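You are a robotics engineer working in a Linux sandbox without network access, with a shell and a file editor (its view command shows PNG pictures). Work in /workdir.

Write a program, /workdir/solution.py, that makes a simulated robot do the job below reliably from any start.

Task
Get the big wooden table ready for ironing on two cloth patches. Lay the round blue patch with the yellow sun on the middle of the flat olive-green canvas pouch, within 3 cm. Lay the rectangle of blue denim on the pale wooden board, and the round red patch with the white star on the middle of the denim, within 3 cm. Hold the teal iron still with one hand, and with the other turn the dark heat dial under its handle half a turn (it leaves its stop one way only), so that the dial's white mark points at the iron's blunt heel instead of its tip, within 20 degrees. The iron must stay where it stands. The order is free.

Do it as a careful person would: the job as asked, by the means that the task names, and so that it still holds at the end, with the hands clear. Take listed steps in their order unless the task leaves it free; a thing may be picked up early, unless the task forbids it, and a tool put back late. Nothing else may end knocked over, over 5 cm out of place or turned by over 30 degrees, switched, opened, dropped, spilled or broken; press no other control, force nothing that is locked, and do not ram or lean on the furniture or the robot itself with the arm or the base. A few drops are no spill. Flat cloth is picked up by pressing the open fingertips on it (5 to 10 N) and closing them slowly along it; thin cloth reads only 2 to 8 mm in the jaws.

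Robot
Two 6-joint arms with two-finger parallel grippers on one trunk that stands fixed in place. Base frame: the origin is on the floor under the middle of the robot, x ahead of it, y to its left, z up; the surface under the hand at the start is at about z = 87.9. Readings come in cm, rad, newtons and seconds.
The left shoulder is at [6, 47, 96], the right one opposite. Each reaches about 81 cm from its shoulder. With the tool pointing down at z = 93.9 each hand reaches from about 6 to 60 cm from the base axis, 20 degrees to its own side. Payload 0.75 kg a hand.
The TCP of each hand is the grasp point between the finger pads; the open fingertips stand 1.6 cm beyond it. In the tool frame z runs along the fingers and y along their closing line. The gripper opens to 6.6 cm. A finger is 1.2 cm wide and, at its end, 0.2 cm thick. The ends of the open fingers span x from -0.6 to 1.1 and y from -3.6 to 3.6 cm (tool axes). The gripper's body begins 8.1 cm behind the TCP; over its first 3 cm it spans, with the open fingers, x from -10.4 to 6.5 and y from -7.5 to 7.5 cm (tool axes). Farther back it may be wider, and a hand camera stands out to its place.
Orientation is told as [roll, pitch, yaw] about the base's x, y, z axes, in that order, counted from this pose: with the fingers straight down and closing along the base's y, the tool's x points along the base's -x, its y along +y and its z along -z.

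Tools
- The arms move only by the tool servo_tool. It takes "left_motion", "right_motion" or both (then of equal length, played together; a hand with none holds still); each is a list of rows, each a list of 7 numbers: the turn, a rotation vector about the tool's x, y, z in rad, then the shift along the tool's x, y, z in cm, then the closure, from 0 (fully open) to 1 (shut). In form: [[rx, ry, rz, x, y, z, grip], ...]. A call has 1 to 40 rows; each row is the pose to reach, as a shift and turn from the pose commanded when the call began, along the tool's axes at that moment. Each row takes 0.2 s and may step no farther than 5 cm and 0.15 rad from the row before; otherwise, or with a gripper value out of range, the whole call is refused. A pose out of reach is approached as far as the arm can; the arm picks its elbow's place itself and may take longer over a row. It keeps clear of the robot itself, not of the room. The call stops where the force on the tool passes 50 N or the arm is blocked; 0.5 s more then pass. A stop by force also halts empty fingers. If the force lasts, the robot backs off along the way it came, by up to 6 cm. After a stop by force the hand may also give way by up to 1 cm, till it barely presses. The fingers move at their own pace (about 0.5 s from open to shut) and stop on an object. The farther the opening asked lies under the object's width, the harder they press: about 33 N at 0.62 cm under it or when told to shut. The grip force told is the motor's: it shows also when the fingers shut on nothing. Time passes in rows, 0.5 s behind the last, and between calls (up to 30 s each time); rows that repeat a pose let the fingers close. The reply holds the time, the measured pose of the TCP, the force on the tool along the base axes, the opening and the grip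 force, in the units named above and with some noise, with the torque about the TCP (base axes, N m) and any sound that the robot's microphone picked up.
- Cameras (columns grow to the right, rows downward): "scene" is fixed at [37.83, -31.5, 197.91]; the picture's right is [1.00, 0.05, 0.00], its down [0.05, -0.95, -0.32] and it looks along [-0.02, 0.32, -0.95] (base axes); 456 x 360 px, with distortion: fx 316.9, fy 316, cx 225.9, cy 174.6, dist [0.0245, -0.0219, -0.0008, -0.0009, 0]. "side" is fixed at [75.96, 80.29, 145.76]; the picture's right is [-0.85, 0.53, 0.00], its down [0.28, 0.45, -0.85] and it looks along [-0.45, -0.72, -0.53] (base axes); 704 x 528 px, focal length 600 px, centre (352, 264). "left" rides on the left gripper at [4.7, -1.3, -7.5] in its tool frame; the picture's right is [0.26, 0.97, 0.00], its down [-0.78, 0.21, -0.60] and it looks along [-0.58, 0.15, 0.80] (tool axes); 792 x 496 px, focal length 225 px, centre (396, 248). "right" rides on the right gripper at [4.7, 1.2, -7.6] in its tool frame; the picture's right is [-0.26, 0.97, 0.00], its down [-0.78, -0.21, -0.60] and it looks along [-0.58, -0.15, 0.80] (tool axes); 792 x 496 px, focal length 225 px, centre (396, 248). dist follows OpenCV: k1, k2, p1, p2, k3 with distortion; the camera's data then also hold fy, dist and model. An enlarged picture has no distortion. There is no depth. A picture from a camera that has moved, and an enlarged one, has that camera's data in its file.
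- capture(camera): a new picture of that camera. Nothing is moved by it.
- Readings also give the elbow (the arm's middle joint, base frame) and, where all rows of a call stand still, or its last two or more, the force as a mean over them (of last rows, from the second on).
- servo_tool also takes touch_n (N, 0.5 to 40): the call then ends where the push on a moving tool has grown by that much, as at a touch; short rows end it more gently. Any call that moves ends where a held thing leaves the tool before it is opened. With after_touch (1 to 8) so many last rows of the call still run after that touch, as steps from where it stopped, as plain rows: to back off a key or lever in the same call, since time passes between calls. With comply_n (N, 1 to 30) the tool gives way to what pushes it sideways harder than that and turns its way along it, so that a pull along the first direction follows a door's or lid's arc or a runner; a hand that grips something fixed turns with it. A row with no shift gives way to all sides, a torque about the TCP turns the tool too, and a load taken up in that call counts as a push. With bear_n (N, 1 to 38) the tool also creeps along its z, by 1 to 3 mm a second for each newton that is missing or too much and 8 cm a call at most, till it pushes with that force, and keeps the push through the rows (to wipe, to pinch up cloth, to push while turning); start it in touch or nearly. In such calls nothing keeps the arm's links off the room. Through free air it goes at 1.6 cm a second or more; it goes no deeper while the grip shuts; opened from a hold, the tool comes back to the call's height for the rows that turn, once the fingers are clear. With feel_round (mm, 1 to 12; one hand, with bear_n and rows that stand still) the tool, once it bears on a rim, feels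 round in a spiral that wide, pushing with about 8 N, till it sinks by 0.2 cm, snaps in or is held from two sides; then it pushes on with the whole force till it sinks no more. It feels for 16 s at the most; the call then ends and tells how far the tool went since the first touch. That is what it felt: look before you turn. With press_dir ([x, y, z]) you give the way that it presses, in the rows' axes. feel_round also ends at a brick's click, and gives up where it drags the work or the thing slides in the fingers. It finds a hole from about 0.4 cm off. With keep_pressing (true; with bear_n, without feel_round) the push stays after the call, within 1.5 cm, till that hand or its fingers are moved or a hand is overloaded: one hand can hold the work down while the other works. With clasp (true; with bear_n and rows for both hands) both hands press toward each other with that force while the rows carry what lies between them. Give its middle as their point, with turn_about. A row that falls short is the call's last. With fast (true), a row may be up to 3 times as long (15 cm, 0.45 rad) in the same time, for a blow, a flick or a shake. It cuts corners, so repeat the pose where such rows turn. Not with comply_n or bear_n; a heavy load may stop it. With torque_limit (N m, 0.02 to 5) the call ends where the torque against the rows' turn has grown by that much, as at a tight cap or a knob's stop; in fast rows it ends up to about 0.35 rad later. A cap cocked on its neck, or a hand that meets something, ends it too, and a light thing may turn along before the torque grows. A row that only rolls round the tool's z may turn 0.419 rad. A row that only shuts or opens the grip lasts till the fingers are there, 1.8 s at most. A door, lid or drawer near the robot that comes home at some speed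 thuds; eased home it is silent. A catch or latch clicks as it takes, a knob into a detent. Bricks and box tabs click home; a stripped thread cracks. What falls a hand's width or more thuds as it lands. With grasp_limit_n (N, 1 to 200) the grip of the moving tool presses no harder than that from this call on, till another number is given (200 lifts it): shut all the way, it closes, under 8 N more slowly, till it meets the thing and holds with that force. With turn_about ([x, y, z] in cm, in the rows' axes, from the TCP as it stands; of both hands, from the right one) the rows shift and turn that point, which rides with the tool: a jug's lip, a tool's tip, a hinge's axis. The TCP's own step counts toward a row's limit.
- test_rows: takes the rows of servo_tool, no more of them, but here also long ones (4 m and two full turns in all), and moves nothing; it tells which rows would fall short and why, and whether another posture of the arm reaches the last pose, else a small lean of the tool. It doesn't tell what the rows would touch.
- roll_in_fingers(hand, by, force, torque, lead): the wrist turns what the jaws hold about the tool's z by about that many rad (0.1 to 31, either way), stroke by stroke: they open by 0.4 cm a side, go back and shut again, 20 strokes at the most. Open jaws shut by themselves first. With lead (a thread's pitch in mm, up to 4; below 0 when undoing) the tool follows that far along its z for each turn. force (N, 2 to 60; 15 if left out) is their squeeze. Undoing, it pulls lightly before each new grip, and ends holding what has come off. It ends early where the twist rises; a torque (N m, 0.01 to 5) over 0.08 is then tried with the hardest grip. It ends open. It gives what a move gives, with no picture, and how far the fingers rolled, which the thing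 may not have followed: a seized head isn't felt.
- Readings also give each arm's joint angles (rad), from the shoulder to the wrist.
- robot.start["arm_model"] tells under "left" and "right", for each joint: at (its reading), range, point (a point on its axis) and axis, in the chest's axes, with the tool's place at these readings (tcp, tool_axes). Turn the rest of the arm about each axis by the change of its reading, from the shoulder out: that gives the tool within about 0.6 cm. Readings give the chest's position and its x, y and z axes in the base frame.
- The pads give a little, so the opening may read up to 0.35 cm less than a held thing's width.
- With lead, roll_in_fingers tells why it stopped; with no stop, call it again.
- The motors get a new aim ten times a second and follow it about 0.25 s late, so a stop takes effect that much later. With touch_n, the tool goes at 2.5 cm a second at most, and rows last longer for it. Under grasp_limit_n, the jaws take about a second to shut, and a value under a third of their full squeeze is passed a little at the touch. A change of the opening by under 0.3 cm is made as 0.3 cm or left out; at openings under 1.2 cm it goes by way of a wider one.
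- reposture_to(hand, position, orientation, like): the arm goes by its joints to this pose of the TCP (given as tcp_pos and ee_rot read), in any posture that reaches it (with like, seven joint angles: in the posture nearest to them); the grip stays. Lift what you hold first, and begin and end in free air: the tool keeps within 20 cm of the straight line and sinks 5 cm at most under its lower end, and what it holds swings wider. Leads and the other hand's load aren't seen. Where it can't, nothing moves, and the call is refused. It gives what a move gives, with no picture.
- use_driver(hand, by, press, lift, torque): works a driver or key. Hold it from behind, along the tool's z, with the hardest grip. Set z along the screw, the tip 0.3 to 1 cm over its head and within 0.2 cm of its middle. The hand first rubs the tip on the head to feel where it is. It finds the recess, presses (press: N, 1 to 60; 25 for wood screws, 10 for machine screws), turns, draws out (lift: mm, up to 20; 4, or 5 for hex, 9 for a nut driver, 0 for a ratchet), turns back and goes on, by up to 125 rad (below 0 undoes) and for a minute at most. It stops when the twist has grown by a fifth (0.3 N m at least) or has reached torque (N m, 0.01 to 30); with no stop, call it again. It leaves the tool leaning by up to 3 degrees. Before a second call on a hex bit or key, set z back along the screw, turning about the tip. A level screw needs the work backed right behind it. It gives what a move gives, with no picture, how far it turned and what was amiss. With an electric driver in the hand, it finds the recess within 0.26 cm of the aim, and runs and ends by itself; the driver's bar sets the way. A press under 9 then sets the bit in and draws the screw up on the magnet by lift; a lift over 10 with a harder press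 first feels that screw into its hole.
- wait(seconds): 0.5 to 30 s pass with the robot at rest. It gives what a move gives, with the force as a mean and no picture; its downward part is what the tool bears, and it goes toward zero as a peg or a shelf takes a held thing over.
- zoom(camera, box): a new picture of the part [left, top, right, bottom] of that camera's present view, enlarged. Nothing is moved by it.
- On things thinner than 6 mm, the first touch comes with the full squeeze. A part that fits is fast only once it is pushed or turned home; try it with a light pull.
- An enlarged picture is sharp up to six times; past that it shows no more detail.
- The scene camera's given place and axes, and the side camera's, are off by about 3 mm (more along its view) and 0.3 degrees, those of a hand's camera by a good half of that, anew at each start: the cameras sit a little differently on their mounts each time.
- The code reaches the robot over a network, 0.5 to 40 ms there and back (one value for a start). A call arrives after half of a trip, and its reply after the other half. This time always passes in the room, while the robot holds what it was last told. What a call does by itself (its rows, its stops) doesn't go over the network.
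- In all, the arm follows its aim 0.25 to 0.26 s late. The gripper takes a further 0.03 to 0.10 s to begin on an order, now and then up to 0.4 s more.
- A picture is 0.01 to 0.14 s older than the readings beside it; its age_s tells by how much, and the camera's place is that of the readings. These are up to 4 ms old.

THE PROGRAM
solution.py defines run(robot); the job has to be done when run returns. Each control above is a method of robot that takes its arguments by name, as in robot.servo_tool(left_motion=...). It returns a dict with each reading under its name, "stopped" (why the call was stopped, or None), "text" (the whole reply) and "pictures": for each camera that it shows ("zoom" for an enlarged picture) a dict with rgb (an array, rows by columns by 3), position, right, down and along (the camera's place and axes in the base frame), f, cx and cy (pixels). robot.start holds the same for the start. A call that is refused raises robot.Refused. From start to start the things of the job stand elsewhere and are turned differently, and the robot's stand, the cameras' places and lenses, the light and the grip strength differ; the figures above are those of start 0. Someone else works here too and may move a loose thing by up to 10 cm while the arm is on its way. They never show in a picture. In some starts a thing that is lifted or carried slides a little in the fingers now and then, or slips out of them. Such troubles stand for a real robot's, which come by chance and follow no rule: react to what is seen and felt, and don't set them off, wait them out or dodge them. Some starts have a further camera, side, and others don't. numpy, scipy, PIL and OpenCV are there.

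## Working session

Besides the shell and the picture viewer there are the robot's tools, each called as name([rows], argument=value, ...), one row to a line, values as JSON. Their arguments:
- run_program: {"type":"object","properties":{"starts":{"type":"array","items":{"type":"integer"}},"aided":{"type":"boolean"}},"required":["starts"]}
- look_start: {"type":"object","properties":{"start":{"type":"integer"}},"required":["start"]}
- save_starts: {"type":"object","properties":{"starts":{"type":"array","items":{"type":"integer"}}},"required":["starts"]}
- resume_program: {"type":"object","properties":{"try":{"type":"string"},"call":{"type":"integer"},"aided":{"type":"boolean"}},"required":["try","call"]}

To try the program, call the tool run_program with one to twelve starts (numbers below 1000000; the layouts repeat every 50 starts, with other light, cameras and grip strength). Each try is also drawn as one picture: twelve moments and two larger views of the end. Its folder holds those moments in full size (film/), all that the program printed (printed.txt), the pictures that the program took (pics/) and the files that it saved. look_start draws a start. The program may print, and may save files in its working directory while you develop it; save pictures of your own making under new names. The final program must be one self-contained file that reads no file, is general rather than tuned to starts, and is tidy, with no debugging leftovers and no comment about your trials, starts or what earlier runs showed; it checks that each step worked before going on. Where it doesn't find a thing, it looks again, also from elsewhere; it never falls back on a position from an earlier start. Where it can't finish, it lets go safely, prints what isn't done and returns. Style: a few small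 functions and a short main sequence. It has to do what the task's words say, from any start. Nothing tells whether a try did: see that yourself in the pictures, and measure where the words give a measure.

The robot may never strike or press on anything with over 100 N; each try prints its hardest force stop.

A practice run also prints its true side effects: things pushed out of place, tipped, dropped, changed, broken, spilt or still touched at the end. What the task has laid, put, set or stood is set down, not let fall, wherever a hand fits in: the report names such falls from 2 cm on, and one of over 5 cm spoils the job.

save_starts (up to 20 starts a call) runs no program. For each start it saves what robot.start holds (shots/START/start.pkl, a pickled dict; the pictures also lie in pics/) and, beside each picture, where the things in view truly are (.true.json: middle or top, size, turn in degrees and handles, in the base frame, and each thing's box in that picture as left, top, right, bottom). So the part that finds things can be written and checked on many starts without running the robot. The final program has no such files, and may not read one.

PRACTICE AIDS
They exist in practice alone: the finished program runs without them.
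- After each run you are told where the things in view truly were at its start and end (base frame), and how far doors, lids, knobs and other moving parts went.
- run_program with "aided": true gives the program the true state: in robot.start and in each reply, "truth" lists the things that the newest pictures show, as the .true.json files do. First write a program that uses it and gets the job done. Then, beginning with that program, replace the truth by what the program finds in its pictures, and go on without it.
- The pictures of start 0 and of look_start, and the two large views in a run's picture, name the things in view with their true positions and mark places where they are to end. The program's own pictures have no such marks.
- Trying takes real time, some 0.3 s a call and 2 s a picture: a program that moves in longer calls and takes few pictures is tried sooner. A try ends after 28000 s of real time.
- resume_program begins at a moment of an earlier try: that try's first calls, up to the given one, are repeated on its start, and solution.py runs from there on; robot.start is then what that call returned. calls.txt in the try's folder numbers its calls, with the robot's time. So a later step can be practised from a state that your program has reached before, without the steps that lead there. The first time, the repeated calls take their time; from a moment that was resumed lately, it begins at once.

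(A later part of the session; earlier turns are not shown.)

```bash
cd /workdir && ls && wc -l src/* dev/*.py && cat src/a_geometry.py src/b_vision.py
```

```text
__pycache__
dev
pics
runs
shots
solution.py
src
start0
   208 src/a_geometry.py
   196 src/b_vision.py
   176 src/c_arm.py
   166 src/d_work.py
    57 src/e_patch.py
   128 src/f_denim.py
   113 src/g_dial.py
    43 src/h_main.py
    14 dev/aid.py
    29 dev/bundle.py
    43 dev/bundle2.py
    24 dev/col.py
    48 dev/dbg.py
    16 dev/e0.py
    22 dev/e1.py
     9 dev/e2.py
    21 dev/e3.py
    18 dev/e4.py
    13 dev/e5.py
     4 dev/ed.py
    35 dev/find.py
    65 dev/kin.py
    20 dev/lay.py
     4 dev/lib.py
    11 dev/m1.py
    10 dev/m2.py
    18 dev/m3.py
    11 dev/m4.py
    10 dev/m5.py
    14 dev/m6.py
    19 dev/m7.py
    52 dev/m8.py
    16 dev/m9.py
    14 dev/prof.py
    13 dev/sheet.py
    10 dev/t1.py
    24 dev/t10.py
    16 dev/t11.py
    19 dev/t2.py
    19 dev/t3.py
     7 dev/t4.py
    22 dev/t5.py
     6 dev/t6.py
    22 dev/t7.py
     5 dev/t8.py
    17 dev/t9.py
    35 dev/tpose.py
   105 dev/vis.py
  1967 total
"""Lay out two patches and a piece of denim for ironing, and turn the iron's heat dial.

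Lengths are in cm, angles in rad, and poses are 4 x 4 matrices in the base frame.
"""
import copy
import itertools

import cv2
import numpy as np
from numpy.linalg import inv, norm
from scipy.spatial import ConvexHull
from scipy.spatial.transform import Rotation


class Setback(Exception):
    """A step did not go as it should and has to be started again."""


class Moved(Setback):
    """A thing is not where it was last seen."""


# ---------------------------------------------------------------- geometry

UP = np.array([0.0, 0.0, 1.0])


def about_y(angle):
    c, s = np.cos(angle), np.sin(angle)
    return np.array([[c, 0, s], [0, 1, 0], [-s, 0, c]])


def about_z(angle):
    c, s = np.cos(angle), np.sin(angle)
    return np.array([[c, -s, 0], [s, c, 0], [0, 0, 1]])


def toward(heading):
    return about_z(heading)[:, 0]


def heading_of(vector):
    return np.arctan2(vector[1], vector[0])


def wrapped(angle, period=2 * np.pi):
    return (angle + period / 2) % period - period / 2


def frame(axes, at, point=(0, 0, 0)):
    """The pose with these axes that has its own `point` at `at`."""
    pose = np.eye(4)
    pose[:3, :3], pose[:3, 3] = axes, at - axes @ point
    return pose


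def shifted(pose, by):
    return frame(pose[:3, :3], pose[:3, 3] + by)


def placed(pose, points):
    return np.asarray(points) @ pose[:3, :3].T + pose[:3, 3]


def turn_of(pose):
    return Rotation.from_matrix(pose[:3, :3]).as_rotvec()


def way(start, end):
    """How far apart two poses are; a turn counts as the way that it makes the wrist go."""
    return max(norm((end - start)[:3, 3]), 18 * norm(turn_of(inv(start) @ end)))


def between(start, end, share, point=(0, 0, 0)):
    """A pose on the way between two others, on which their `point` goes straight."""
    turn = Rotation.from_rotvec(share * turn_of(inv(start) @ end)).as_matrix()
    return frame(start[:3, :3] @ turn, placed(start + share * (end - start), point), point)


def eased(count):
    """Shares of a way that begins and ends slowly."""
    return (1 - np.cos(np.pi * np.arange(1, count + 1) / count)) / 2


# ---------------------------------------------------------------- the things

def ring(radius, z, x=0.0, y=0.0):
    return np.array([radius * toward(a) + (x, y, z) for a in np.arange(24) * np.pi / 12])


def ball(radius, z=0.0, x=0.0):
    return np.vstack([ring(radius * np.cos(a), z + radius * np.sin(a), x) for a in np.linspace(-1.5, 1.5, 9)])


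def slab(length, width, *heights):
    return np.array(list(itertools.product((-length / 2, length / 2), (-width / 2, width / 2), heights)))


DIAL_X, DIAL_FOOT, DIAL_TOP = 1.5, 7.55, 8.3
HANDLE = np.array([(1.96, 6.3, -6.95), (1.74, 10.9, -5.8), (1.46, 12.6, -4.3),
                   (1.33, 13.3, 8.6), (1.65, 10.9, 11.6), (1.92, 7.6, 11.9)])  # radius, z, x


def iron_parts():
    """The iron's convex parts with their colours; its x runs from the tip to the heel."""
    half = np.array([(-13.8, 0, 1.5), (-12.1, 1.25, 0.75), (-6.7, 3.15, 0.75), (-1.6, 4.35, 0.55), (4, 5.4, 0.8),
                     (9, 5.7, 0.55), (14.1, 5.5, 1.45), (-12, 0, 4.5), (-8, 2.1, 4), (-2, 3.7, 4.55),
                     (14, 5.15, 4.85), (-8, 0, 7.5), (0.4, 1.7, 7.6), (2.2, 3.25, 6.85), (13.55, 4.1, 7.1)])
    knots = [ring(*HANDLE[0]), *(ball(*knot) for knot in HANDLE[1:-1]), ring(*HANDLE[-1])]
    parts = [("teal", [half, half * (1, -1, 1)]),
             ("dark", [ring(2.03, DIAL_FOOT, DIAL_X), ring(1.93, DIAL_TOP - 0.1, DIAL_X)])]
    parts += [("white", pair) for pair in zip(knots, knots[1:])]
    parts += [("dark", [ring(0.55, 13.7, -4, y), ring(0.55, 14.5, -4, y)]) for y in (-0.83, 0.83)]
    return [(colour, np.vstack(points)) for colour, points in parts]


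PATCH_RADIUS, DENIM_SIZE = 3.5, np.array([11.0, 8.5])
DISC = np.vstack([ring(PATCH_RADIUS - 0.1, 0.03), ring(PATCH_RADIUS, 0.15), ring(PATCH_RADIUS - 0.1, 0.3)])
SHAPES = {
    "iron": iron_parts(),
    "pouch": [("olive", np.vstack([ball(0.8) + corner for corner in slab(15.4, 10.4, 0.8, 1.2)]))],
    "board": [("pale", slab(24, 14, 1.95, 2))],
    "denim": [("blue", slab(*DENIM_SIZE, 0, 0.3))],
    "blue patch": [("blue", DISC)],
    "red patch": [("red", DISC)],
}
HULLS = {name: [ConvexHull(points).equations for _, points in parts] for name, parts in SHAPES.items()}
FOOTPRINTS = {name: ConvexHull(parts[0][1][:, :2]) for name, parts in SHAPES.items()}

# Mixes of a view's channels in which each colour stands out from what lies round it.
TINTS = {"blue": (-1, 0, 1, 0), "red": (1, -1, 0, 0), "olive": (-1.6, 1.6, -0.6, 0), "pale": (-1.6, 3, -1.1, 0),
         "teal": (-1.6, 1.6, 0, 0), "white": (0.7, -0.3, 0.9, 0), "dark": (-1, 0.4, 0, 0), "wood": (0, 0, 0, 1)}


def outside(planes, points):
    """How far the points lie outside a convex hull, given by its planes."""
    return (points @ planes[:, :-1].T + planes[:, -1]).max(-1)


class Thing:
    """Something of known shape, with the middle of its foot `at` and its length along `yaw`."""

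    def __init__(self, name, at, yaw):
        self.name, self.at, self.yaw = name, np.array(at, float), yaw
        self.match = self.seen = 0.0

    @property
    def pose(self):
        return frame(about_z(self.yaw), self.at)

    @property
    def top(self):
        return self.at + UP * SHAPES[self.name][0][1][:, 2].max()

    def beyond_rim(self, points):
        """How far the points lie outside it, seen from above."""
        return outside(FOOTPRINTS[self.name].equations, placed(inv(self.pose), points)[..., :2])

    def extents(self, heading):
        """How far from its middle its rim and its farthest corner lie along a heading."""
        footprint, along = FOOTPRINTS[self.name], toward(heading - self.yaw)[:2]
        return 1 / max(footprint.equations[:, :2] @ along / -footprint.equations[:, 2]), max(footprint.points @ along)

    def distance(self, points):
        return np.min([outside(hull, placed(inv(self.pose), points)) for hull in HULLS[self.name]], axis=0)

    def outline(self, view):
        """Points on its outline in a view, with their outward normals in the picture and their tints."""
        parts = [(colour, placed(self.pose, corners)) for colour, corners in SHAPES[self.name]]
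        hulls = [ConvexHull(view.project(corners), qhull_options="QJ") for _, corners in parts]
        found = []
        for i, ((colour, corners), hull) in enumerate(zip(parts, hulls)):
            loop = np.r_[hull.vertices, hull.vertices[0]]
            sides = np.diff(hull.points[loop], axis=0)
            lengths = np.clip(norm(sides, axis=1), 1e-9, 600)
            marks = np.arange(0, lengths.sum(), 4)
            k, share = np.divmod(np.interp(marks, np.r_[0, lengths.cumsum()], np.arange(len(loop))), 1)
            k = np.minimum(k.astype(int), len(sides) - 1)
            first, second = corners[loop[k]], corners[loop[k + 1]]
            points = first + share[:, None] * (second - first)
            normals = sides[k, ::-1] * (1, -1) / (norm(sides[k], axis=1, keepdims=True) + 1e-9)
            keep = np.minimum(view.depth(first), view.depth(second)) > 1
            for j, (other_colour, _) in enumerate(parts):
                if j > i or (j < i and other_colour == colour):
                    keep &= outside(hulls[j].equations, view.project(points) + normals) > 0
            found.append((points[keep], normals[keep], np.tile(TINTS[colour], (keep.sum(), 1))))
        return [np.vstack(column) for column in zip(*found)]


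class Table(Thing):
    """The table top: `at` lies on its near edge and `yaw` points across it."""

    def beyond_rim(self, points):
        return (self.at - points) @ toward(self.yaw)

    def distance(self, points):
        return np.maximum(points[..., 2] - self.at[2], self.beyond_rim(points))

    def outline(self, view):
        points = placed(self.pose, [(0, y, 0) for y in np.arange(-55, 55, 0.7)])
        points = points[view.depth(points) > 3]
        along, inward = (view.project(points + toward(self.yaw + a) / 10) - view.project(points)
                         for a in (np.pi / 2, 0))
        normals = along[:, ::-1] * (1, -1) / norm(along, axis=1, keepdims=True)
        normals *= -np.sign((normals * inward).sum(1, keepdims=True))
        return points, normals, np.tile(TINTS["wood"], (len(points), 1))


# ---------------------------------------------------------------- seeing

CELL = 0.35
GRID = np.dstack(np.meshgrid(np.arange(10, 82, CELL), np.arange(-70, 76, CELL), indexing="ij"))
CONTRASTS = {"iron": 0.4, "pouch": 0.3, "board": 0.15, "denim": 0.4, "blue patch": 0.3, "red patch": 0.2}


class View:
    """A picture, as log red, log green, log blue and warmth, with the pose of its camera."""

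    def __init__(self, picture):
        axes = np.array([picture["right"], picture["down"], picture["along"]]).T
        self.pose = frame(axes, np.array(picture["position"]))
        self.focal = np.array([picture["f"], picture.get("fy", picture["f"])])
        self.centre = np.array([picture["cx"], picture["cy"]]) - 0.5
        rgb = picture["rgb"]
        self.size = np.array(rgb.shape[1::-1])
        if "dist" in picture:
            lens = np.r_[np.c_[np.diag(self.focal), self.centre], [[0, 0, 1]]]
            rgb = cv2.undistort(rgb, lens, np.array(picture["dist"], float))
        rgb = cv2.GaussianBlur(np.float32(rgb), (0, 0), 0.7)
        self.channels = np.dstack([np.log(rgb + 25), rgb @ np.float32([1.25, 0, -1]) / 200])
        top = rgb.max(2)
        self.black = np.float32((top < 85) & (top - rgb.min(2) < 10 + 0.2 * top))

    def depth(self, points):
        return (points - self.pose[:3, 3]) @ self.pose[:3, 2]

    def project(self, points):
        local = placed(inv(self.pose), points)
        return local[..., :2] / np.maximum(local[..., 2:], 0.5) * self.focal + self.centre

    def colour(self, pixels):
        return cv2.remap(self.channels, np.float32(pixels), None, cv2.INTER_LINEAR, borderMode=cv2.BORDER_REPLICATE)

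    def shows(self, pixels):
        """Whether the pixels lie in the picture and off the black robot."""
        return cv2.remap(self.black, np.float32(pixels), None, cv2.INTER_LINEAR, borderValue=1) < 0.3

    def box_round(self, points):
        """The part of the picture that holds the points, or None where they lie outside it."""
        pixels = self.project(points)
        low, high = np.clip([pixels.min(0), pixels.max(0)], 0, self.size).astype(int)
        return [*low.tolist(), *high.tolist()] if min(high - low) >= 16 else None


def edges(view, thing, reach):
    """Points of the outline that have an edge within `reach` pixels, with normal, offset and weight."""
    points, normals, tints = thing.outline(view)
    thing.match = thing.seen = 0.0
    if not len(points):
        return points, normals, np.zeros(0), np.zeros(0)
    steps, spacing = np.linspace(-1.4 * reach, 1.4 * reach, 29, retstep=True)
    pixels = view.project(points)[:, None] + steps[:, None] * normals[:, None]
    along = normals[:, None, ::-1] * (1, -1)
    shade = np.mean([(view.colour(pixels + k * along) * tints[:, None]).sum(2) for k in (-1.3, 0, 1.3)], axis=0)
    window = np.ones((1, 9), np.uint8)
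    if isinstance(thing, Table):  # the robot's own stand may lie right behind the table's edge
        window[:, 2:] = 0
    seen = cv2.erode(np.uint8(view.shows(pixels)), window)
    drop = cv2.filter2D(shade, -1, np.array([[1, 2, 3, 3, 0, -3, -3, -2, -1]]) / 9)
    k = (drop * seen)[:, 4:-4].argmax(1) + 4
    before, peak, after = (drop[np.arange(len(k)), k + d] for d in (-1, 0, 1))
    offsets = steps[k] + spacing * np.clip((before - after) / (2 * (before - 2 * peak + after) - 1e-9), -1, 1)
    seen = seen[:, 14] > 0
    good = seen & (peak >= np.maximum(before, after)) & (peak > 0.03)
    thing.seen = seen.mean()
    thing.match = (good & (abs(offsets) < reach / 2)).sum() / max(seen.sum(), 1)
    return points[good], normals[good], offsets[good], np.minimum(peak[good] / 0.12, 1)


def fit(view, things, reaches, plays, camera_play=(1e-6, 1e-6), nudge=np.zeros(6)):
    """Move the things and the camera, each within its play, till the outlines lie on the picture's edges.

    The camera begins `nudge` plays off its place. Returns a score for how much of the outlines has found an edge.
    """
    def move(step):
        view.pose = frame(Rotation.from_rotvec(step[3:6]).as_matrix() @ view.pose[:3, :3], view.pose[:3, 3] + step[:3])
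        for thing, (x, y, yaw) in zip(things, step[6:].reshape(-1, 3)):
            thing.at, thing.yaw = thing.at + (x, y, 0), thing.yaw + yaw

    play = np.r_[np.repeat(camera_play, 3), np.outer(plays, (1, 1, 0.1)).ravel()]
    total = play * np.r_[nudge, np.zeros(3 * len(things))]
    move(total)
    for reach in reaches:
        axes, eye = view.pose[:3, :3], view.pose[:3, 3]
        equations = []
        for i, thing in enumerate(things):
            points, normals, offsets, weights = edges(view, thing, reach)
            local = (points - eye) @ axes
            gain = normals * view.focal / local[:, 2:]
            gain = np.c_[gain, -(gain * local[:, :2]).sum(1) / local[:, 2]] @ axes.T
            rows = np.zeros((len(points), len(play)))
            rows[:, :6] = -np.c_[gain, np.cross(points - eye, gain)]
            rows[:, 6 + 3 * i:9 + 3 * i] = np.c_[gain[:, :2], np.cross(points - thing.at, gain)[:, 2]]
            equations.append((rows, offsets, weights))
        rows, offsets, weights = (np.concatenate(column) for column in zip(*equations))
        step = np.zeros(len(play))
        for scale in reach * np.array([2, 1, 0.5, 0.3, 0.3]):
            trust = weights / (1 + ((offsets - rows @ step) / scale) ** 2) ** 2 / (reach / 2) ** 2
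            step = np.linalg.solve(rows.T * trust @ rows + np.diag(play ** -2),
                                   rows.T * trust @ offsets - total / play ** 2)
        total += step
        move(step)
    return trust.sum() - 0.1 * norm(total / play) ** 2


def fit_hand_view(view, things, plays):
    """The camera's pose and copies of the things, from the best of wide and narrow fits with different beginnings."""
    nudges = np.r_[np.zeros((3, 6)), 1.8 * np.eye(3, 6), -1.8 * np.eye(3, 6)]
    fits = []
    for nudge, skipped in itertools.zip_longest(nudges, (0, 4), fillvalue=2):
        camera, *copies = map(copy.copy, (view, *things))
        score = fit(camera, copies, (60, 45, 30, 20, 12, 7, 4, 4)[skipped:], plays, (0.8, 0.035), nudge)
        fits.append((score, camera.pose, copies))
    return max(fits, key=lambda found: found[0])[1:]


def from_above(view, colour, height):
    """The picture's tint on GRID at a height, and where it is seen."""
    pixels = view.project(np.dstack([GRID, np.full(GRID.shape[:2], height)]))
    return view.colour(pixels) @ np.float32(TINTS[colour]), np.float32(view.shows(pixels))


def stencils(name, yaw):
    """The cells just inside a thing's rim, and the cells that have another colour."""
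    half = int((norm(SHAPES[name][0][1][:, :2], axis=1).max() + 2) / CELL)
    axis = np.arange(-half, half + 1) * CELL
    beyond = Thing(name, (0, 0, 0), yaw).beyond_rim(np.dstack(np.meshgrid(axis, axis, 0, indexing="ij")))
    inner, outer = beyond < 0, (beyond >= 0) & (beyond < 1.6)
    if name != "iron":
        inner &= beyond > -2.2
    if name.endswith("patch"):
        outer |= beyond < -2.6
    return np.float32(inner / inner.sum()), np.float32(outer / outer.sum())


def candidates(view, name, table_height, count=3):
    """The likeliest places of a thing in a view, each with a score."""
    colour, corners = SHAPES[name][0]
    shade, seen = from_above(view, colour, table_height + corners[:, 2].mean())

    def statistics(stencil):
        share, first, second = (cv2.filter2D(seen * shade ** k, -1, stencil, borderType=0) for k in range(3))
        share = np.maximum(share, 1e-3)
        return share, first / share, np.maximum(second / share - (first / share) ** 2, 0)

    def score(yaw):
        (seen_in, mean_in, spread_in), (seen_out, mean_out, spread_out) = map(statistics, stencils(name, yaw))
        step = mean_in - mean_out
        clearness = step / np.sqrt(step ** 2 + 2 * (spread_in + spread_out) + CONTRASTS[name] ** 2 / 4)
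        return clearness * np.clip(np.minimum(seen_out + 0.2, seen_in) / 0.7, 0, 1)

    yaws = np.radians(np.arange(0, 360 if name == "iron" else 1 if name.endswith("patch") else 180, 7.5))
    scores, found = np.array([score(yaw) for yaw in yaws]), []
    for _ in range(count):
        k, i, j = np.unravel_index(scores.argmax(), scores.shape)
        found.append((scores[k, i, j], Thing(name, (*GRID[i, j], table_height), yaws[k])))
        scores[:, norm(GRID - GRID[i, j], axis=2) < 6] = -1
    return found


def find_table(view, height):
    """The long straight line ahead of the robot at which the wood begins."""
    shade, _ = from_above(view, "wood", height)
    rise = np.clip(cv2.filter2D(shade, -1, np.array([[-1, -1, -1, 0, 1, 1, 1]]).T / 3), -0.3, 0.6)
    columns = np.flatnonzero(abs(GRID[0, :, 1]) < 55)

    def strength(line):
        row, yaw = line
        rows = np.round(row - np.tan(yaw) * GRID[0, columns, 1] / CELL).astype(int)
        return rise[np.clip(rows, 0, len(rise) - 1), columns].mean()

    row, yaw = max(itertools.product(range(len(rise) // 2), np.arange(-0.3, 0.3, 0.005)), key=strength)
    table = Table("table", (GRID[row, 0, 0], 0, height), yaw)
    fit(view, [table], (4, 3, 3), [1])
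    return table


def mark_turn(view, iron, expected):
    """How far the dial's mark is turned clockwise from the iron's tip, or None where glare hides it."""
    turns = np.radians(np.arange(-16, 290, 2))
    dial = placed(iron.pose, (DIAL_X, 0, DIAL_TOP + 0.1))

    def along_mark(aside):
        bar = np.linspace((0.9, aside, 0), (1.55, aside, 0), 9)
        return view.colour(view.project(np.array([dial + bar @ about_z(iron.yaw + np.pi - t).T for t in turns])))

    def ridge(width):
        left, right = ((along_mark(0) - along_mark(aside))[..., 0] for aside in (width, -width))
        return np.percentile(np.minimum(left, right), 30, axis=1)

    strength = np.maximum(ridge(0.2), ridge(0.3)) / (1 + (turns - expected) ** 2)
    return turns[strength.argmax()] if strength.max() > 0.18 else None
```

```bash
cd /workdir && cat src/c_arm.py src/d_work.py
```

```text
# ---------------------------------------------------------------- the arms

UPPER_ARM, UPPER_ARM_LEAN, FOREARM, HAND = 30.587, 0.196, 30.0, 19.97
# The joints' ranges, less the postures with a straight elbow or wrist.
LOWEST = np.array([-3.0, -1.8, 0.5, -3.0, 0.15, -3.0])
HIGHEST = np.array([3.0, 1.2, 2.95, 3.0, 2.15, 3.0])
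# How far the six joints' readings and the shoulder's x, y and z in the survey are apt to be off.
DOUBTS = np.array([0.02, 0.02, 0.02, 0.04, 0.04, 0.04, 0.6, 0.6, 0.6])
OPEN, THINNEST = 6.6, 0.08  # what the jaws read when open, and at the least when they hold something
TIPS = np.array([0, 0, 1.6])
CAMERA = np.array([4.7, 0, -7.5])
# Balls (x, y, z, radius) that fill half a finger, counted from its pad, and the rest of the hand.
FINGER_BALLS = np.array([(0.4, 0.1, 1.4, 0.2), (0.6, 0.5, 0, 0.5), (1.1, 1.3, -1.7, 0.55), (1.3, 0.9, -2.4, 0.55),
                         (1.6, 2.1, -3.3, 0.55), (2.1, 2.2, -4.8, 0.55), (1.2, 1.8, -6.3, 1.1)])
HAND_BALLS = np.array([*((0, y, -8.7, 2.2) for y in (-6, -3, 0, 3, 6)), (5.3, -1, -8.3, 1.6), (5.3, 1, -8.3, 1.6),
                       (-9.2, -1.2, -12.3, 3.2), (-9.2, 1.2, -12.3, 3.2),
                       *((0, 0, z, 3.8) for z in (-12, -16, -20))])


def pointing(heading, dip=np.pi / 2, roll=0.0):
    """Tool axes with the fingers along `heading`, `dip` below level; unrolled, the camera is underneath."""
    return about_z(heading) @ about_y(np.pi / 2 + dip) @ about_z(roll)


def gaps(balls, others):
    """How far each ball is from the nearest of the others."""
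    apart = norm(balls[..., :, None, :3] - others[..., None, :, :3], axis=-1)
    return (apart - others[..., None, :, 3]).min(-1) - balls[..., 3]


class Arm:
    """One arm. Its joint angles and poses are the readings, put right by what the hand's camera has seen."""

    def __init__(self, robot, side):
        self.robot, self.side, self.reading = robot, side, robot.start
        self.sign = 1 if side == "left" else -1
        self.shoulder = np.array([6.0, 47.0 * self.sign, 96.0])
        self.offsets = np.zeros(6)
        self.leads = np.zeros(6)  # from -1 to 1: where each joint's command stands within its slack
        self.opening = OPEN

    def read(self, name):
        return np.array(self.reading[f"{self.side}_{name}"])

    @property
    def joints(self):
        signs = (-self.sign, 1, 1, -self.sign, 1, -self.sign)
        return self.read("joint angles")[[0, 1, 3, 4, 5, 6]] * signs + self.offsets

    @property
    def read_pose(self):
        return frame(Rotation.from_euler("xyz", self.read("ee_rot")).as_matrix() @ pointing(0), self.read("tcp_pos"))

    @property
    def pose(self):
        return self.forward(self.joints)

    def calibrate(self, seen):
        """Change the joints' offsets and the shoulder's place as little as explains where the hand is seen."""
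        def change(pose):
            return np.r_[(pose - self.pose)[:3, 3], turn_of(pose @ inv(self.pose))]

        for _ in range(2):
            gains = np.array([change(self.forward(self.joints + step)) / 1e-4 for step in 1e-4 * np.eye(6)])
            gains = np.c_[gains.T, np.eye(6, 3)] * DOUBTS
            update = DOUBTS * (gains.T @ np.linalg.solve(gains @ gains.T + 1e-6 * np.eye(6), change(seen)))
            self.offsets, self.shoulder = self.offsets + update[:6], self.shoulder + update[6:]

    def elbow(self, joints):
        return self.shoulder + UPPER_ARM * about_z(joints[0]) @ about_y(joints[1] + UPPER_ARM_LEAN) @ UP

    def forward(self, joints):
        waist, lift, bend, roll, pitch, spin = joints
        forearm = about_z(waist) @ about_y(lift + bend)
        hand = forearm @ about_z(roll) @ about_y(pitch) @ about_z(spin)
        return frame(hand, self.elbow(joints) + (FOREARM * forearm + HAND * hand) @ UP)

    def inverse(self, pose):
        """The joint angles for a pose; beyond the arm's reach they have a straight elbow."""
        wrist = placed(pose, -HAND * UP) - self.shoulder
        fold = np.arccos(min((wrist @ wrist - UPPER_ARM ** 2 - FOREARM ** 2) / (2 * UPPER_ARM * FOREARM), 1))
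        lift = np.arccos(wrist[2] / norm(wrist)) - np.arctan2(np.sin(fold), UPPER_ARM / FOREARM + np.cos(fold))
        rest = (about_z(heading_of(wrist)) @ about_y(lift + fold)).T @ pose[:3, :3]
        return np.array([heading_of(wrist), lift - UPPER_ARM_LEAN, fold + UPPER_ARM_LEAN, heading_of(rest[:, 2]),
                         np.arccos(np.clip(rest[2, 2], -1, 1)), np.arctan2(rest[2, 1], -rest[2, 0])])

    def leeway(self, pose):
        """The least that any joint has left to go at a pose; below 0 it is out of reach."""
        joints = self.inverse(pose)
        return min(*(joints - LOWEST), *(HIGHEST - joints))

    def balls(self, joints, opening=OPEN):
        """Balls that fill the hand and the forearm; the first eight are the fingers' ends."""
        pose = self.forward(joints)
        fingers = (FINGER_BALLS[:, None] + (0, opening / 2, 0, 0)) * [(x, y, 1, 1) for x in (1, -1) for y in (1, -1)]
        hand = np.r_[fingers.reshape(-1, 4), HAND_BALLS]
        forearm = np.linspace(placed(pose, -HAND * UP), self.elbow(joints), 7)
        return np.r_[np.c_[placed(pose, hand[:, :3]), hand[:, 3]], np.c_[forearm, np.full(7, 3.3)]]

    def take_up_slack(self, path, pressing):
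        """A joint that turns back stands still till its command has crossed the slack: add that to the path."""
        reach = norm((placed(self.pose, -HAND * UP) - self.shoulder)[:2])
        slack = np.array([2, 2 + 0.36 * reach, 8, 4, 4, 2]) / 1000
        first = self.leads
        for last, joints in zip([self.joints, *path], path):
            self.leads = np.clip(self.leads + (joints - last) / 0.002, -1, 1)
            if pressing:
                self.leads[1] = 1
            yield joints + slack * (self.leads - first)

    def play(self, path, openings=None, **options):
        """Go through a list of joint angles; a call that ends early or elsewhere is a setback."""
        openings = np.broadcast_to(self.opening if openings is None else openings, len(path))
        marks = [(self.forward(self.joints - self.offsets), self.opening)]
        for joints, opening in zip(self.take_up_slack(path, "bear_n" in options), openings):
            last, pose = marks[-1][0], self.forward(joints - self.offsets)
            count = int(way(last, pose) / 2.6) + 1
            marks += [(between(last, pose, (k + 1) / count), opening) for k in range(count)]
        for first in range(0, len(marks) - 1, 40):
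            (start, _), *part = marks[first:first + 41]
            steps = [(inv(start) @ pose, opening) for pose, opening in part]
            rows = np.array([[*turn_of(step), *step[:3, 3], 1 - opening / OPEN] for step, opening in steps])
            self.reading = self.robot.servo_tool(**{f"{self.side}_motion": rows.tolist()}, **options)
            end, self.opening = part[-1]
            if self.reading["stopped"] or way(self.forward(self.joints - self.offsets), end) > 5.5:
                raise Setback(f"the {self.side} arm was stopped: {self.reading['stopped'] or 'it fell short'}")

    def follow(self, poses, openings=None, **options):
        self.play([self.inverse(pose) for pose in poses], openings, **options)

    def glide(self, pose, stride=1.5, point=(0, 0, 0), **options):
        """Take a point of the hand straight to where it is at a pose, by about `stride` a row."""
        shares = eased(int(way(self.pose, pose) / stride) + 2)
        self.follow([between(self.pose, pose, share, point) for share in shares], **options)

    def settle(self, pose):
        """Glide to a pose, and again while the soft joints rest off it."""
        for _ in range(3):
            self.glide(pose, stride=1.0)
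            if norm((pose - self.pose)[:3, 3]) < 0.2:
                break
        if way(self.pose, pose) > 1.3:
            raise Setback(f"the {self.side} hand did not get where it was sent")

    def lift_off(self, height):
        """Rise by the shoulder alone, so that fingertips that were pressing do not skid."""
        angle = height / norm((self.pose[:3, 3] - self.shoulder)[:2])
        self.play([self.joints - share * angle * np.eye(6)[1] for share in eased(5)])

    def bearing(self, force):
        """The options with which a call presses down."""
        return {"bear_n": force, "press_dir": (-self.pose[2, :3]).tolist()}

    def touch_down(self, force, **options):
        self.follow([self.pose] * 10, **self.bearing(force), **options)

    def set_jaws(self, opening, rows=1, **options):
        self.follow([self.pose] * rows, np.linspace(self.opening, opening, rows + 1)[1:], **options)

    def grip(self, what, force, least, most, **options):
        """Shut the jaws and check that they have met something of the right width."""
        self.set_jaws(0, grasp_limit_n=force, **options)
        self.check_grip(what, least, most)

    def release(self):
        """Open fully. Jaws that hold ignore a small change of the opening, so ease the squeeze first."""
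        for force in (1, 200, 1):
            if self.opening == 0 or self.read("gripper_force") > 2:
                self.set_jaws(0, grasp_limit_n=force)
                self.set_jaws(OPEN)

    def check_grip(self, what, least, most):
        if not least <= self.read("finger_gap") <= most:
            raise Setback(f"the {what} is not in the jaws, which read {self.read('finger_gap'):.1f} cm")


# ---------------------------------------------------------------- the workplace

NOMINAL_HEIGHT = 88.0  # the table's height in the survey; each hand's camera finds its own height above it
BASES = {"denim": ("board",), "blue patch": ("pouch",), "red patch": ("board", "denim")}


class Workplace:
    """Both arms and what is known of the things on the table."""

    def __init__(self, robot):
        self.robot = robot
        self.arms = [Arm(robot, "left"), Arm(robot, "right")]
        self.things = {"table": find_table(self.capture("scene"), NOMINAL_HEIGHT)}
        self.dial_turn, self.mark_seen = 0.0, False

    def __getitem__(self, name):
        if name not in self.things:
            raise Setback(f"the {name} is nowhere to be seen")
        return self.things[name]

    def capture(self, camera):
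        return View(self.robot.capture(camera=camera)["pictures"][camera])

    def zoom(self, camera, box):
        return View(self.robot.zoom(camera=camera, box=box)["pictures"]["zoom"])

    def survey(self):
        """Take the hands out of the way and find everything anew, if need be with the hands' cameras."""
        for arm in self.arms:
            self.park(arm)
        missing = self.search_scene()
        for arm in self.arms:
            if missing:
                missing = self.search_by_hand(arm, missing)

    def search_scene(self):
        view = self.capture("scene")
        self.things["table"] = find_table(view, NOMINAL_HEIGHT)
        return [name for name in SHAPES if not self.search(name, view, lambda box: self.zoom("scene", box))]

    def search_by_hand(self, arm, names):
        self.travel(arm, frame(pointing(0, 1.7), placed(self["table"].pose, (3, 22 * arm.sign, 24))))
        view = self.look(arm)
        missing = [name for name in names if not self.search(name, view, lambda box: self.hand_view(arm, box))]
        self.park(arm)
        return missing

    def search(self, name, view, enlarge):
        """Note the likeliest place in a view at which an enlarged picture shows the thing's outline, if any."""
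        for _, thing in candidates(view, name, NOMINAL_HEIGHT):
            box = view.box_round(placed(thing.pose, slab(*np.ptp(SHAPES[name][0][1], axis=0)[:2] + 8, 0, 8)))
            if box is None:
                continue
            close_up = enlarge(box)
            centimetre = close_up.focal[0] / close_up.depth(thing.at)
            self.rest_on_base(thing, close_up)
            fit(close_up, [thing], centimetre * np.array([2, 1.2, 0.7, 0.5, 0.5]), [2])
            if thing.match > 0.6 and thing.seen > 0.4:
                self.things[name] = thing
                return True
        return False

    def rest_on_base(self, thing, view):
        """Move a thing along the line of sight up onto what it lies on."""
        for base in (self.things[name] for name in BASES.get(thing.name, ()) if name in self.things):
            sight = view.pose[:3, 3] - thing.at
            raised = thing.at + sight * (base.top - thing.at)[2] / sight[2]
            if base.beyond_rim(raised) < 0:
                thing.at = raised

    def hand_view(self, arm, box=None):
        view = self.capture(arm.side) if box is None else self.zoom(arm.side, box)
        view.pose = arm.pose @ inv(arm.read_pose) @ view.pose
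        return view

    def look(self, arm, *targets):
        """Put the hand's pose and the targets' places right by the hand's camera; other things are landmarks."""
        view = self.hand_view(arm)
        mount = inv(view.pose) @ arm.pose
        things = [*targets, *(thing for thing in self.things.values() if thing not in targets)]
        for _ in range(2):
            view.pose, found = fit_hand_view(view, things, [1 if thing in targets else 0.3 for thing in things])
            if all(thing.match > 0.42 and thing.seen > 0.1 for thing in found[:len(targets)]):
                break
        else:
            raise Moved(f"the {things[0].name} is not where it was")
        for target, thing in zip(targets, found):
            target.at, target.yaw = thing.at, thing.yaw
        arm.calibrate(view.pose @ mount)
        return view

    def clearance(self, balls):
        """How far each ball is from the table and the things on it."""
        return np.min([thing.distance(balls[..., :3]) for thing in self.things.values()], axis=0) - balls[..., 3]

    def ease(self, arm, *poses, opening=OPEN):
        """A score for how freely an arm can take these poses; below 0 it cannot."""
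        leeway = min(arm.leeway(pose) for pose in poses)
        if leeway < 0:
            return -np.inf
        room = min(self.clearance(arm.balls(arm.inverse(pose), opening)[8:]).min() for pose in poses)
        return min(room, 3) + 10 * min(leeway, 0.3) if room > 0.3 else -np.inf

    def travel(self, arm, pose, room=3.0):
        """Go to a pose by the joints, with the shoulder raised just enough to keep clear of everything."""
        start, end = arm.joints, arm.inverse(pose)
        other = next(other.balls(other.joints) for other in self.arms if other is not arm)

        def route(lift):
            shares = eased(int(max(abs(end - start).sum() / 0.09, 45 * lift)) + 3)[:, None]
            across = np.clip((shares - lift / 3) / (1 - 2 * lift / 3), 0, 1)
            raised = np.minimum(3 * np.minimum(shares, 1 - shares), lift)
            return start + across * (end - start) - raised * np.eye(6)[1]

        def freedom(path):
            balls = np.array([arm.balls(joints) for joints in path])
            free = np.minimum(self.clearance(balls), gaps(balls, other)).min(1)
            return min(free.min(), room, 0.9 * free[0], 0.9 * free[-1])

        lift = max(np.arange(0, 0.8, 0.06), key=lambda lift: freedom(route(lift)) - lift)
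        arm.play(route(lift))

    def approach(self, arm, thing, pose, offsets):
        """Come up to a pose that goes with a thing, by way of offsets from it, and look at each but the last."""
        relative = inv(thing.pose) @ pose
        self.travel(arm, shifted(pose, offsets[0]))
        for offset in offsets[1:]:
            self.look(arm, thing)
            arm.settle(shifted(thing.pose @ relative, offset))

    def deliver(self, arm, put):
        """Put down what a hand has just lifted. Where its place has been moved, come back and find that again."""
        start = arm.pose
        for _ in range(3):
            try:
                return put()
            except Moved:
                arm.glide(shifted(arm.pose, UP))
                arm.glide(start)
                self.search_scene()
        raise Setback("the place for what the hand holds is not to be found")

    def withdraw(self, arm):
        """Set down what a hand holds, open it and draw it back along its fingers."""
        if arm.opening == 0 and arm.read("finger_gap") > THINNEST:
            arm.touch_down(2)
        arm.release()
        if self.clearance(arm.balls(arm.joints)).min() < 4:
            arm.glide(shifted(arm.pose, -7 * arm.pose[:3, 2]), stride=0.8)

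    def park(self, arm):
        pose = frame(pointing(0.8 * arm.sign, 1.47), arm.shoulder + (16, 17 * arm.sign, 20))
        if norm((pose - arm.pose)[:3, 3]) > 4:
            self.travel(arm, pose)

    def arm_for(self, *things):
        return min(self.arms, key=lambda arm: max(norm(thing.at - arm.shoulder) for thing in things))


def best(options, score, what):
    scores = [score(option) for option in options]
    if max(scores, default=-np.inf) == -np.inf:
        raise Setback(f"there is no room or reach to {what}")
    return options[np.argmax(scores)]
```

```bash
cd /workdir && cat src/e_patch.py src/f_denim.py src/h_main.py
```

```text
# ---------------------------------------------------------------- the patches

HEADINGS = np.radians(np.arange(-180, 180, 15))
PATCH_GRIP = (4.5, 6.58)


def from_the_top(spot, aside=0.0):
    """Upright and leaning poses with the fingertips `aside` of a spot, which lies away from the camera."""
    return [frame(pointing(heading, np.pi / 2 - lean), spot + aside * toward(heading), TIPS)
            for heading in HEADINGS for lean in (0, 0.15, -0.15, 0.3, -0.3, -0.45)]


def take_patch(work, arm, patch):
    """A patch is stiff and wider than the jaws: wedge its rim between the fingertips and pinch it there."""
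    def score(pose):
        tracks = placed(pose, [(x, y, TIPS[2]) for x in (-0.6, 1, 2.6) for y in (-3.6, 3.6)])
        room = min((thing.beyond_rim(tracks) * np.sign(thing.beyond_rim(patch.at))).min()
                   for thing in work.things.values() if thing is not patch)
        ease = work.ease(arm, pose, shifted(pose, 7 * UP))
        return ease + 3 * min(room, 2) - 15 * abs(pose[2, 0]) - 0.2 * abs(arm.inverse(pose)[5])

    pose = best(from_the_top(patch.at, 3), score, f"take the {patch.name}")
    arm.set_jaws(OPEN)
    work.approach(arm, patch, pose, (7 * UP, 1.8 * UP, 0.5 * UP))
    arm.touch_down(2)
    inward = np.cross(arm.pose[:3, 1], -UP)
    arm.glide(shifted(arm.pose, 2.4 * inward), stride=0.4, **arm.bearing(2))
    arm.grip(patch.name, 12, *PATCH_GRIP)
    del work.things[patch.name]
    arm.glide(shifted(arm.pose, 3.5 * UP))
    arm.check_grip(patch.name, *PATCH_GRIP)


def put_patch(work, arm, name):
    """Set the held patch down on the middle of its base and draw the fingers off its rim."""
    def score(pose):
        ease = work.ease(arm, pose, shifted(pose, 6 * UP - 2 * pose[:3, 0]))
        return ease - 10 * abs(pose[2, 0]) + 4 * pose[2, 0] - 0.3 * abs(arm.inverse(pose) - arm.joints)[5]

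    arm.check_grip(name, *PATCH_GRIP)
    base = work[BASES[name][-1]]
    aside = 0.6 + np.sqrt(PATCH_RADIUS ** 2 - (arm.read("finger_gap") / 2) ** 2)
    work.approach(arm, base, best(from_the_top(base.top, aside), score, f"lay the {name}"), (2.3 * UP, 0.5 * UP))
    arm.check_grip(name, *PATCH_GRIP)
    arm.touch_down(2)
    arm.release()
    outward = np.cross(arm.pose[:3, 1], UP)
    arm.glide(shifted(arm.pose, 1.5 * outward + 2 * UP), stride=0.6)
    arm.glide(shifted(arm.pose, 3 * UP))


def lay_patch(work, name):
    arm = work.arm_for(work[name], work[BASES[name][-1]])
    take_patch(work, arm, work[name])
    work.deliver(arm, lambda: put_patch(work, arm, name))


# ---------------------------------------------------------------- taking a flat thing over the table's edge

INSET = 1.6  # how far inside the table's edge a thing's middle stays while its end overhangs
FACE_GRIP = (THINNEST, 0.8)
SCOOP_DIP = 0.6
LOWER_TIP = np.array([0, OPEN / 2, TIPS[2]])


def slide(work, arm, thing, goal):
    """Press the fingertips on the middle of a flat thing and draw it to `goal`."""
    def score(pose):
        poses = [shifted(pose, by + height * UP) for by in (0, goal - thing.at) for height in (0, 7)]
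        camera_beyond_edge = max(work["table"].beyond_rim(placed(poses[-1], CAMERA)), -2.5)
        return work.ease(arm, *poses) - camera_beyond_edge - 10 * abs(pose[2, 0]) - 0.5 * abs(arm.inverse(pose)[5])

    poses = from_the_top(thing.top + 0.5 * toward(work["table"].yaw))
    arm.set_jaws(1.5)
    work.approach(arm, thing, best(poses, score, f"slide the {thing.name}"), (7 * UP, 2 * UP, 0.5 * UP))
    arm.touch_down(4)
    for _ in range(4):
        work.look(arm, thing)
        before, rest = arm.pose, goal - thing.at
        if norm(rest) < 0.5:
            break
        arm.glide(shifted(before, rest), stride=0.8, **arm.bearing(4))
        thing.at[:2] += (arm.pose - before)[:2, 3]
    arm.lift_off(6)
    work.look(arm, thing)


def scoop(heading, tip, dip=SCOOP_DIP):
    """The pose with one open finger above the other and the lower one's tip at `tip`."""
    return frame(pointing(heading, dip, -np.pi / 2), tip, LOWER_TIP)


def scoop_way(thing, table, heading):
    """How far the lower finger gets under the overhang, and the poses that lead down and in there."""
    rim, _ = thing.extents(heading)
    back = max(rim - 2.1, (0.7 - table.beyond_rim(thing.at)) / np.cos(heading - table.yaw))
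    stations = ((rim + 5, 3.5), (rim + 3, -3.2), (back, -3.2))
    return rim - back, [scoop(heading, thing.at - off * toward(heading) + height * UP) for off, height in stations]


def scoop_score(work, arm, thing, heading):
    bite, poses = scoop_way(thing, work["table"], heading)
    rim, corner = thing.extents(heading)
    return work.ease(arm, *poses, shifted(poses[-1], 8 * UP)) + 3 * bite + rim - corner if bite > 0.7 else -np.inf


def slide_over_edge(work, arm, thing, headings):
    table = work["table"]
    others = [other for other in work.things.values() if other not in (thing, table)]
    nearest = thing.at + (INSET + table.beyond_rim(thing.at)) * toward(table.yaw)
    rim = np.array([thing.at + thing.extents(heading)[0] * toward(heading) for heading in np.arange(0, 6.3, 0.1)])

    def score(goal):
        track = np.linspace(rim, rim + goal - thing.at, 9)[1:]
        room = min(0.5, *(other.beyond_rim(track).min() for other in others))
        ease = max(scoop_score(work, arm, Thing(thing.name, goal, thing.yaw), heading) for heading in headings)
        return ease + 5 * room - 0.15 * norm(goal - thing.at)

    goals = [nearest + along * toward(table.yaw + np.pi / 2) for along in range(-18, 20, 2)]
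    goal = best(goals, score, f"slide the {thing.name} to the edge")
    if norm(goal - thing.at) > 0.5:
        slide(work, arm, thing, goal)


def hanging_height(length):
    """How high the open jaws' lower tip is when, shut, they hold so long a flat thing with its far end down."""
    return length * np.sin(SCOOP_DIP) - OPEN / 2 * np.cos(SCOOP_DIP) + 0.3


def take_by_faces(work, arm, thing, headings):
    """Raise the overhanging end on the lower finger and shut the jaws on its faces; tell how the thing is held."""
    table = work["table"]
    heading = best(headings, lambda heading: scoop_score(work, arm, thing, heading), f"get under the {thing.name}")
    arm.set_jaws(OPEN)
    work.travel(arm, scoop_way(thing, table, heading)[1][0])
    for station in (1, 2):
        work.look(arm, thing)
        bite, poses = scoop_way(thing, table, heading)
        if bite < 0.6:
            raise Setback(f"the {thing.name} does not overhang the table's edge")
        arm.settle(poses[station])
    rim, corner = thing.extents(heading)
    ahead = rim - bite / np.cos(SCOOP_DIP)
    arm.settle(shifted(poses[2], (3.2 + hanging_height(ahead + corner)) * UP))
    arm.set_jaws(1.3, rows=8)
    arm.grip(thing.name, 200, *FACE_GRIP)
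    del work.things[thing.name]
    arm.glide(shifted(arm.pose, 3.5 * UP))
    return ahead, rim, hanging_height(ahead + corner)


def put_by_faces(work, arm, name, ahead, rim, height):
    """Rest the far end on the base, let the near end down on the lower finger and tip it off that."""
    def stations(heading, dip):
        return [scoop(heading, base.top - back * toward(heading) + up * UP, *steep) for back, up, *steep in
                ((ahead + 1, height + 1.5), (ahead + 1, max(height, 1)), (rim - 0.7, 1), (rim, 1.1, dip))]

    def score(poses):
        carry = [between(arm.pose, poses[0], share) for share in eased(6)]
        ease = work.ease(arm, *carry, *poses, shifted(poses[-1], 5 * UP))
        return ease - 0.03 * way(arm.pose, poses[0]) - 20 * poses[-1][2, 2]

    base = work[BASES[name][-1]]
    options = [stations(heading, dip) for heading in HEADINGS for dip in (1.0, 1.2, 1.35)]
    above, resting, low, steep = (inv(base.pose) @ pose for pose in best(options, score, f"lay the {name}"))
    arm.glide(base.pose @ above)
    work.look(arm, base)
    arm.settle(base.pose @ resting)
    arm.check_grip(name, *FACE_GRIP)
    arm.set_jaws(OPEN, rows=12)
    arm.settle(base.pose @ low)
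    arm.glide(base.pose @ steep, stride=0.6, point=LOWER_TIP)
    arm.glide(shifted(arm.pose, 5 * UP), stride=0.6)


def lay_by_faces(work, name):
    """Slide a thing part way over the table's edge, take it there and lay it on its base."""
    thing = work[name]
    arm = work.arm_for(thing, work[BASES[name][-1]])
    headings = work["table"].yaw + np.arange(-0.8, 0.81, 0.1)
    slide_over_edge(work, arm, thing, headings)
    hold = take_by_faces(work, arm, thing, headings)
    work.deliver(arm, lambda: put_by_faces(work, arm, name, *hold))


# ---------------------------------------------------------------- the job

STEPS = {"dial": turn_dial,
         "blue patch": lambda work: lay_patch(work, "blue patch"),
         "denim": lambda work: lay_by_faces(work, "denim"),
         "red patch": lambda work: lay_by_faces(work, "red patch")}
MOST_TRIES = 6


def off_centre(work, name):
    """How far a thing lies from the middle of what it belongs on."""
    thing, base = work.things.get(name), work.things.get(BASES[name][-1])
    return norm((thing.at - base.at)[:2]) if thing and base else np.inf


def is_done(work, step):
    if step == "dial":
        return work.mark_seen and abs(work.dial_turn - np.pi) < np.radians(12)
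    return off_centre(work, step) < 2.3


def let_go(work):
    """Free both hands, the lower one first."""
    for arm in sorted(work.arms, key=lambda arm: arm.pose[2, 3]):
        work.withdraw(arm)


def run(robot):
    work = Workplace(robot)
    tries = dict.fromkeys(STEPS, 0)
    for _ in range(MOST_TRIES * (len(STEPS) + 1)):
        try:
            let_go(work)
            work.survey()
            steps = [step for step in STEPS if tries[step] < MOST_TRIES and not is_done(work, step)]
            if not steps:
                break
            tries[steps[0]] += 1
            STEPS[steps[0]](work)
        except (Setback, robot.Refused) as setback:
            print(f"Setback: {setback}.")
    undone = [step for step in STEPS if not is_done(work, step)]
    print(f"Not done: {', '.join(undone)}." if undone else "The table is ready for ironing.")
```

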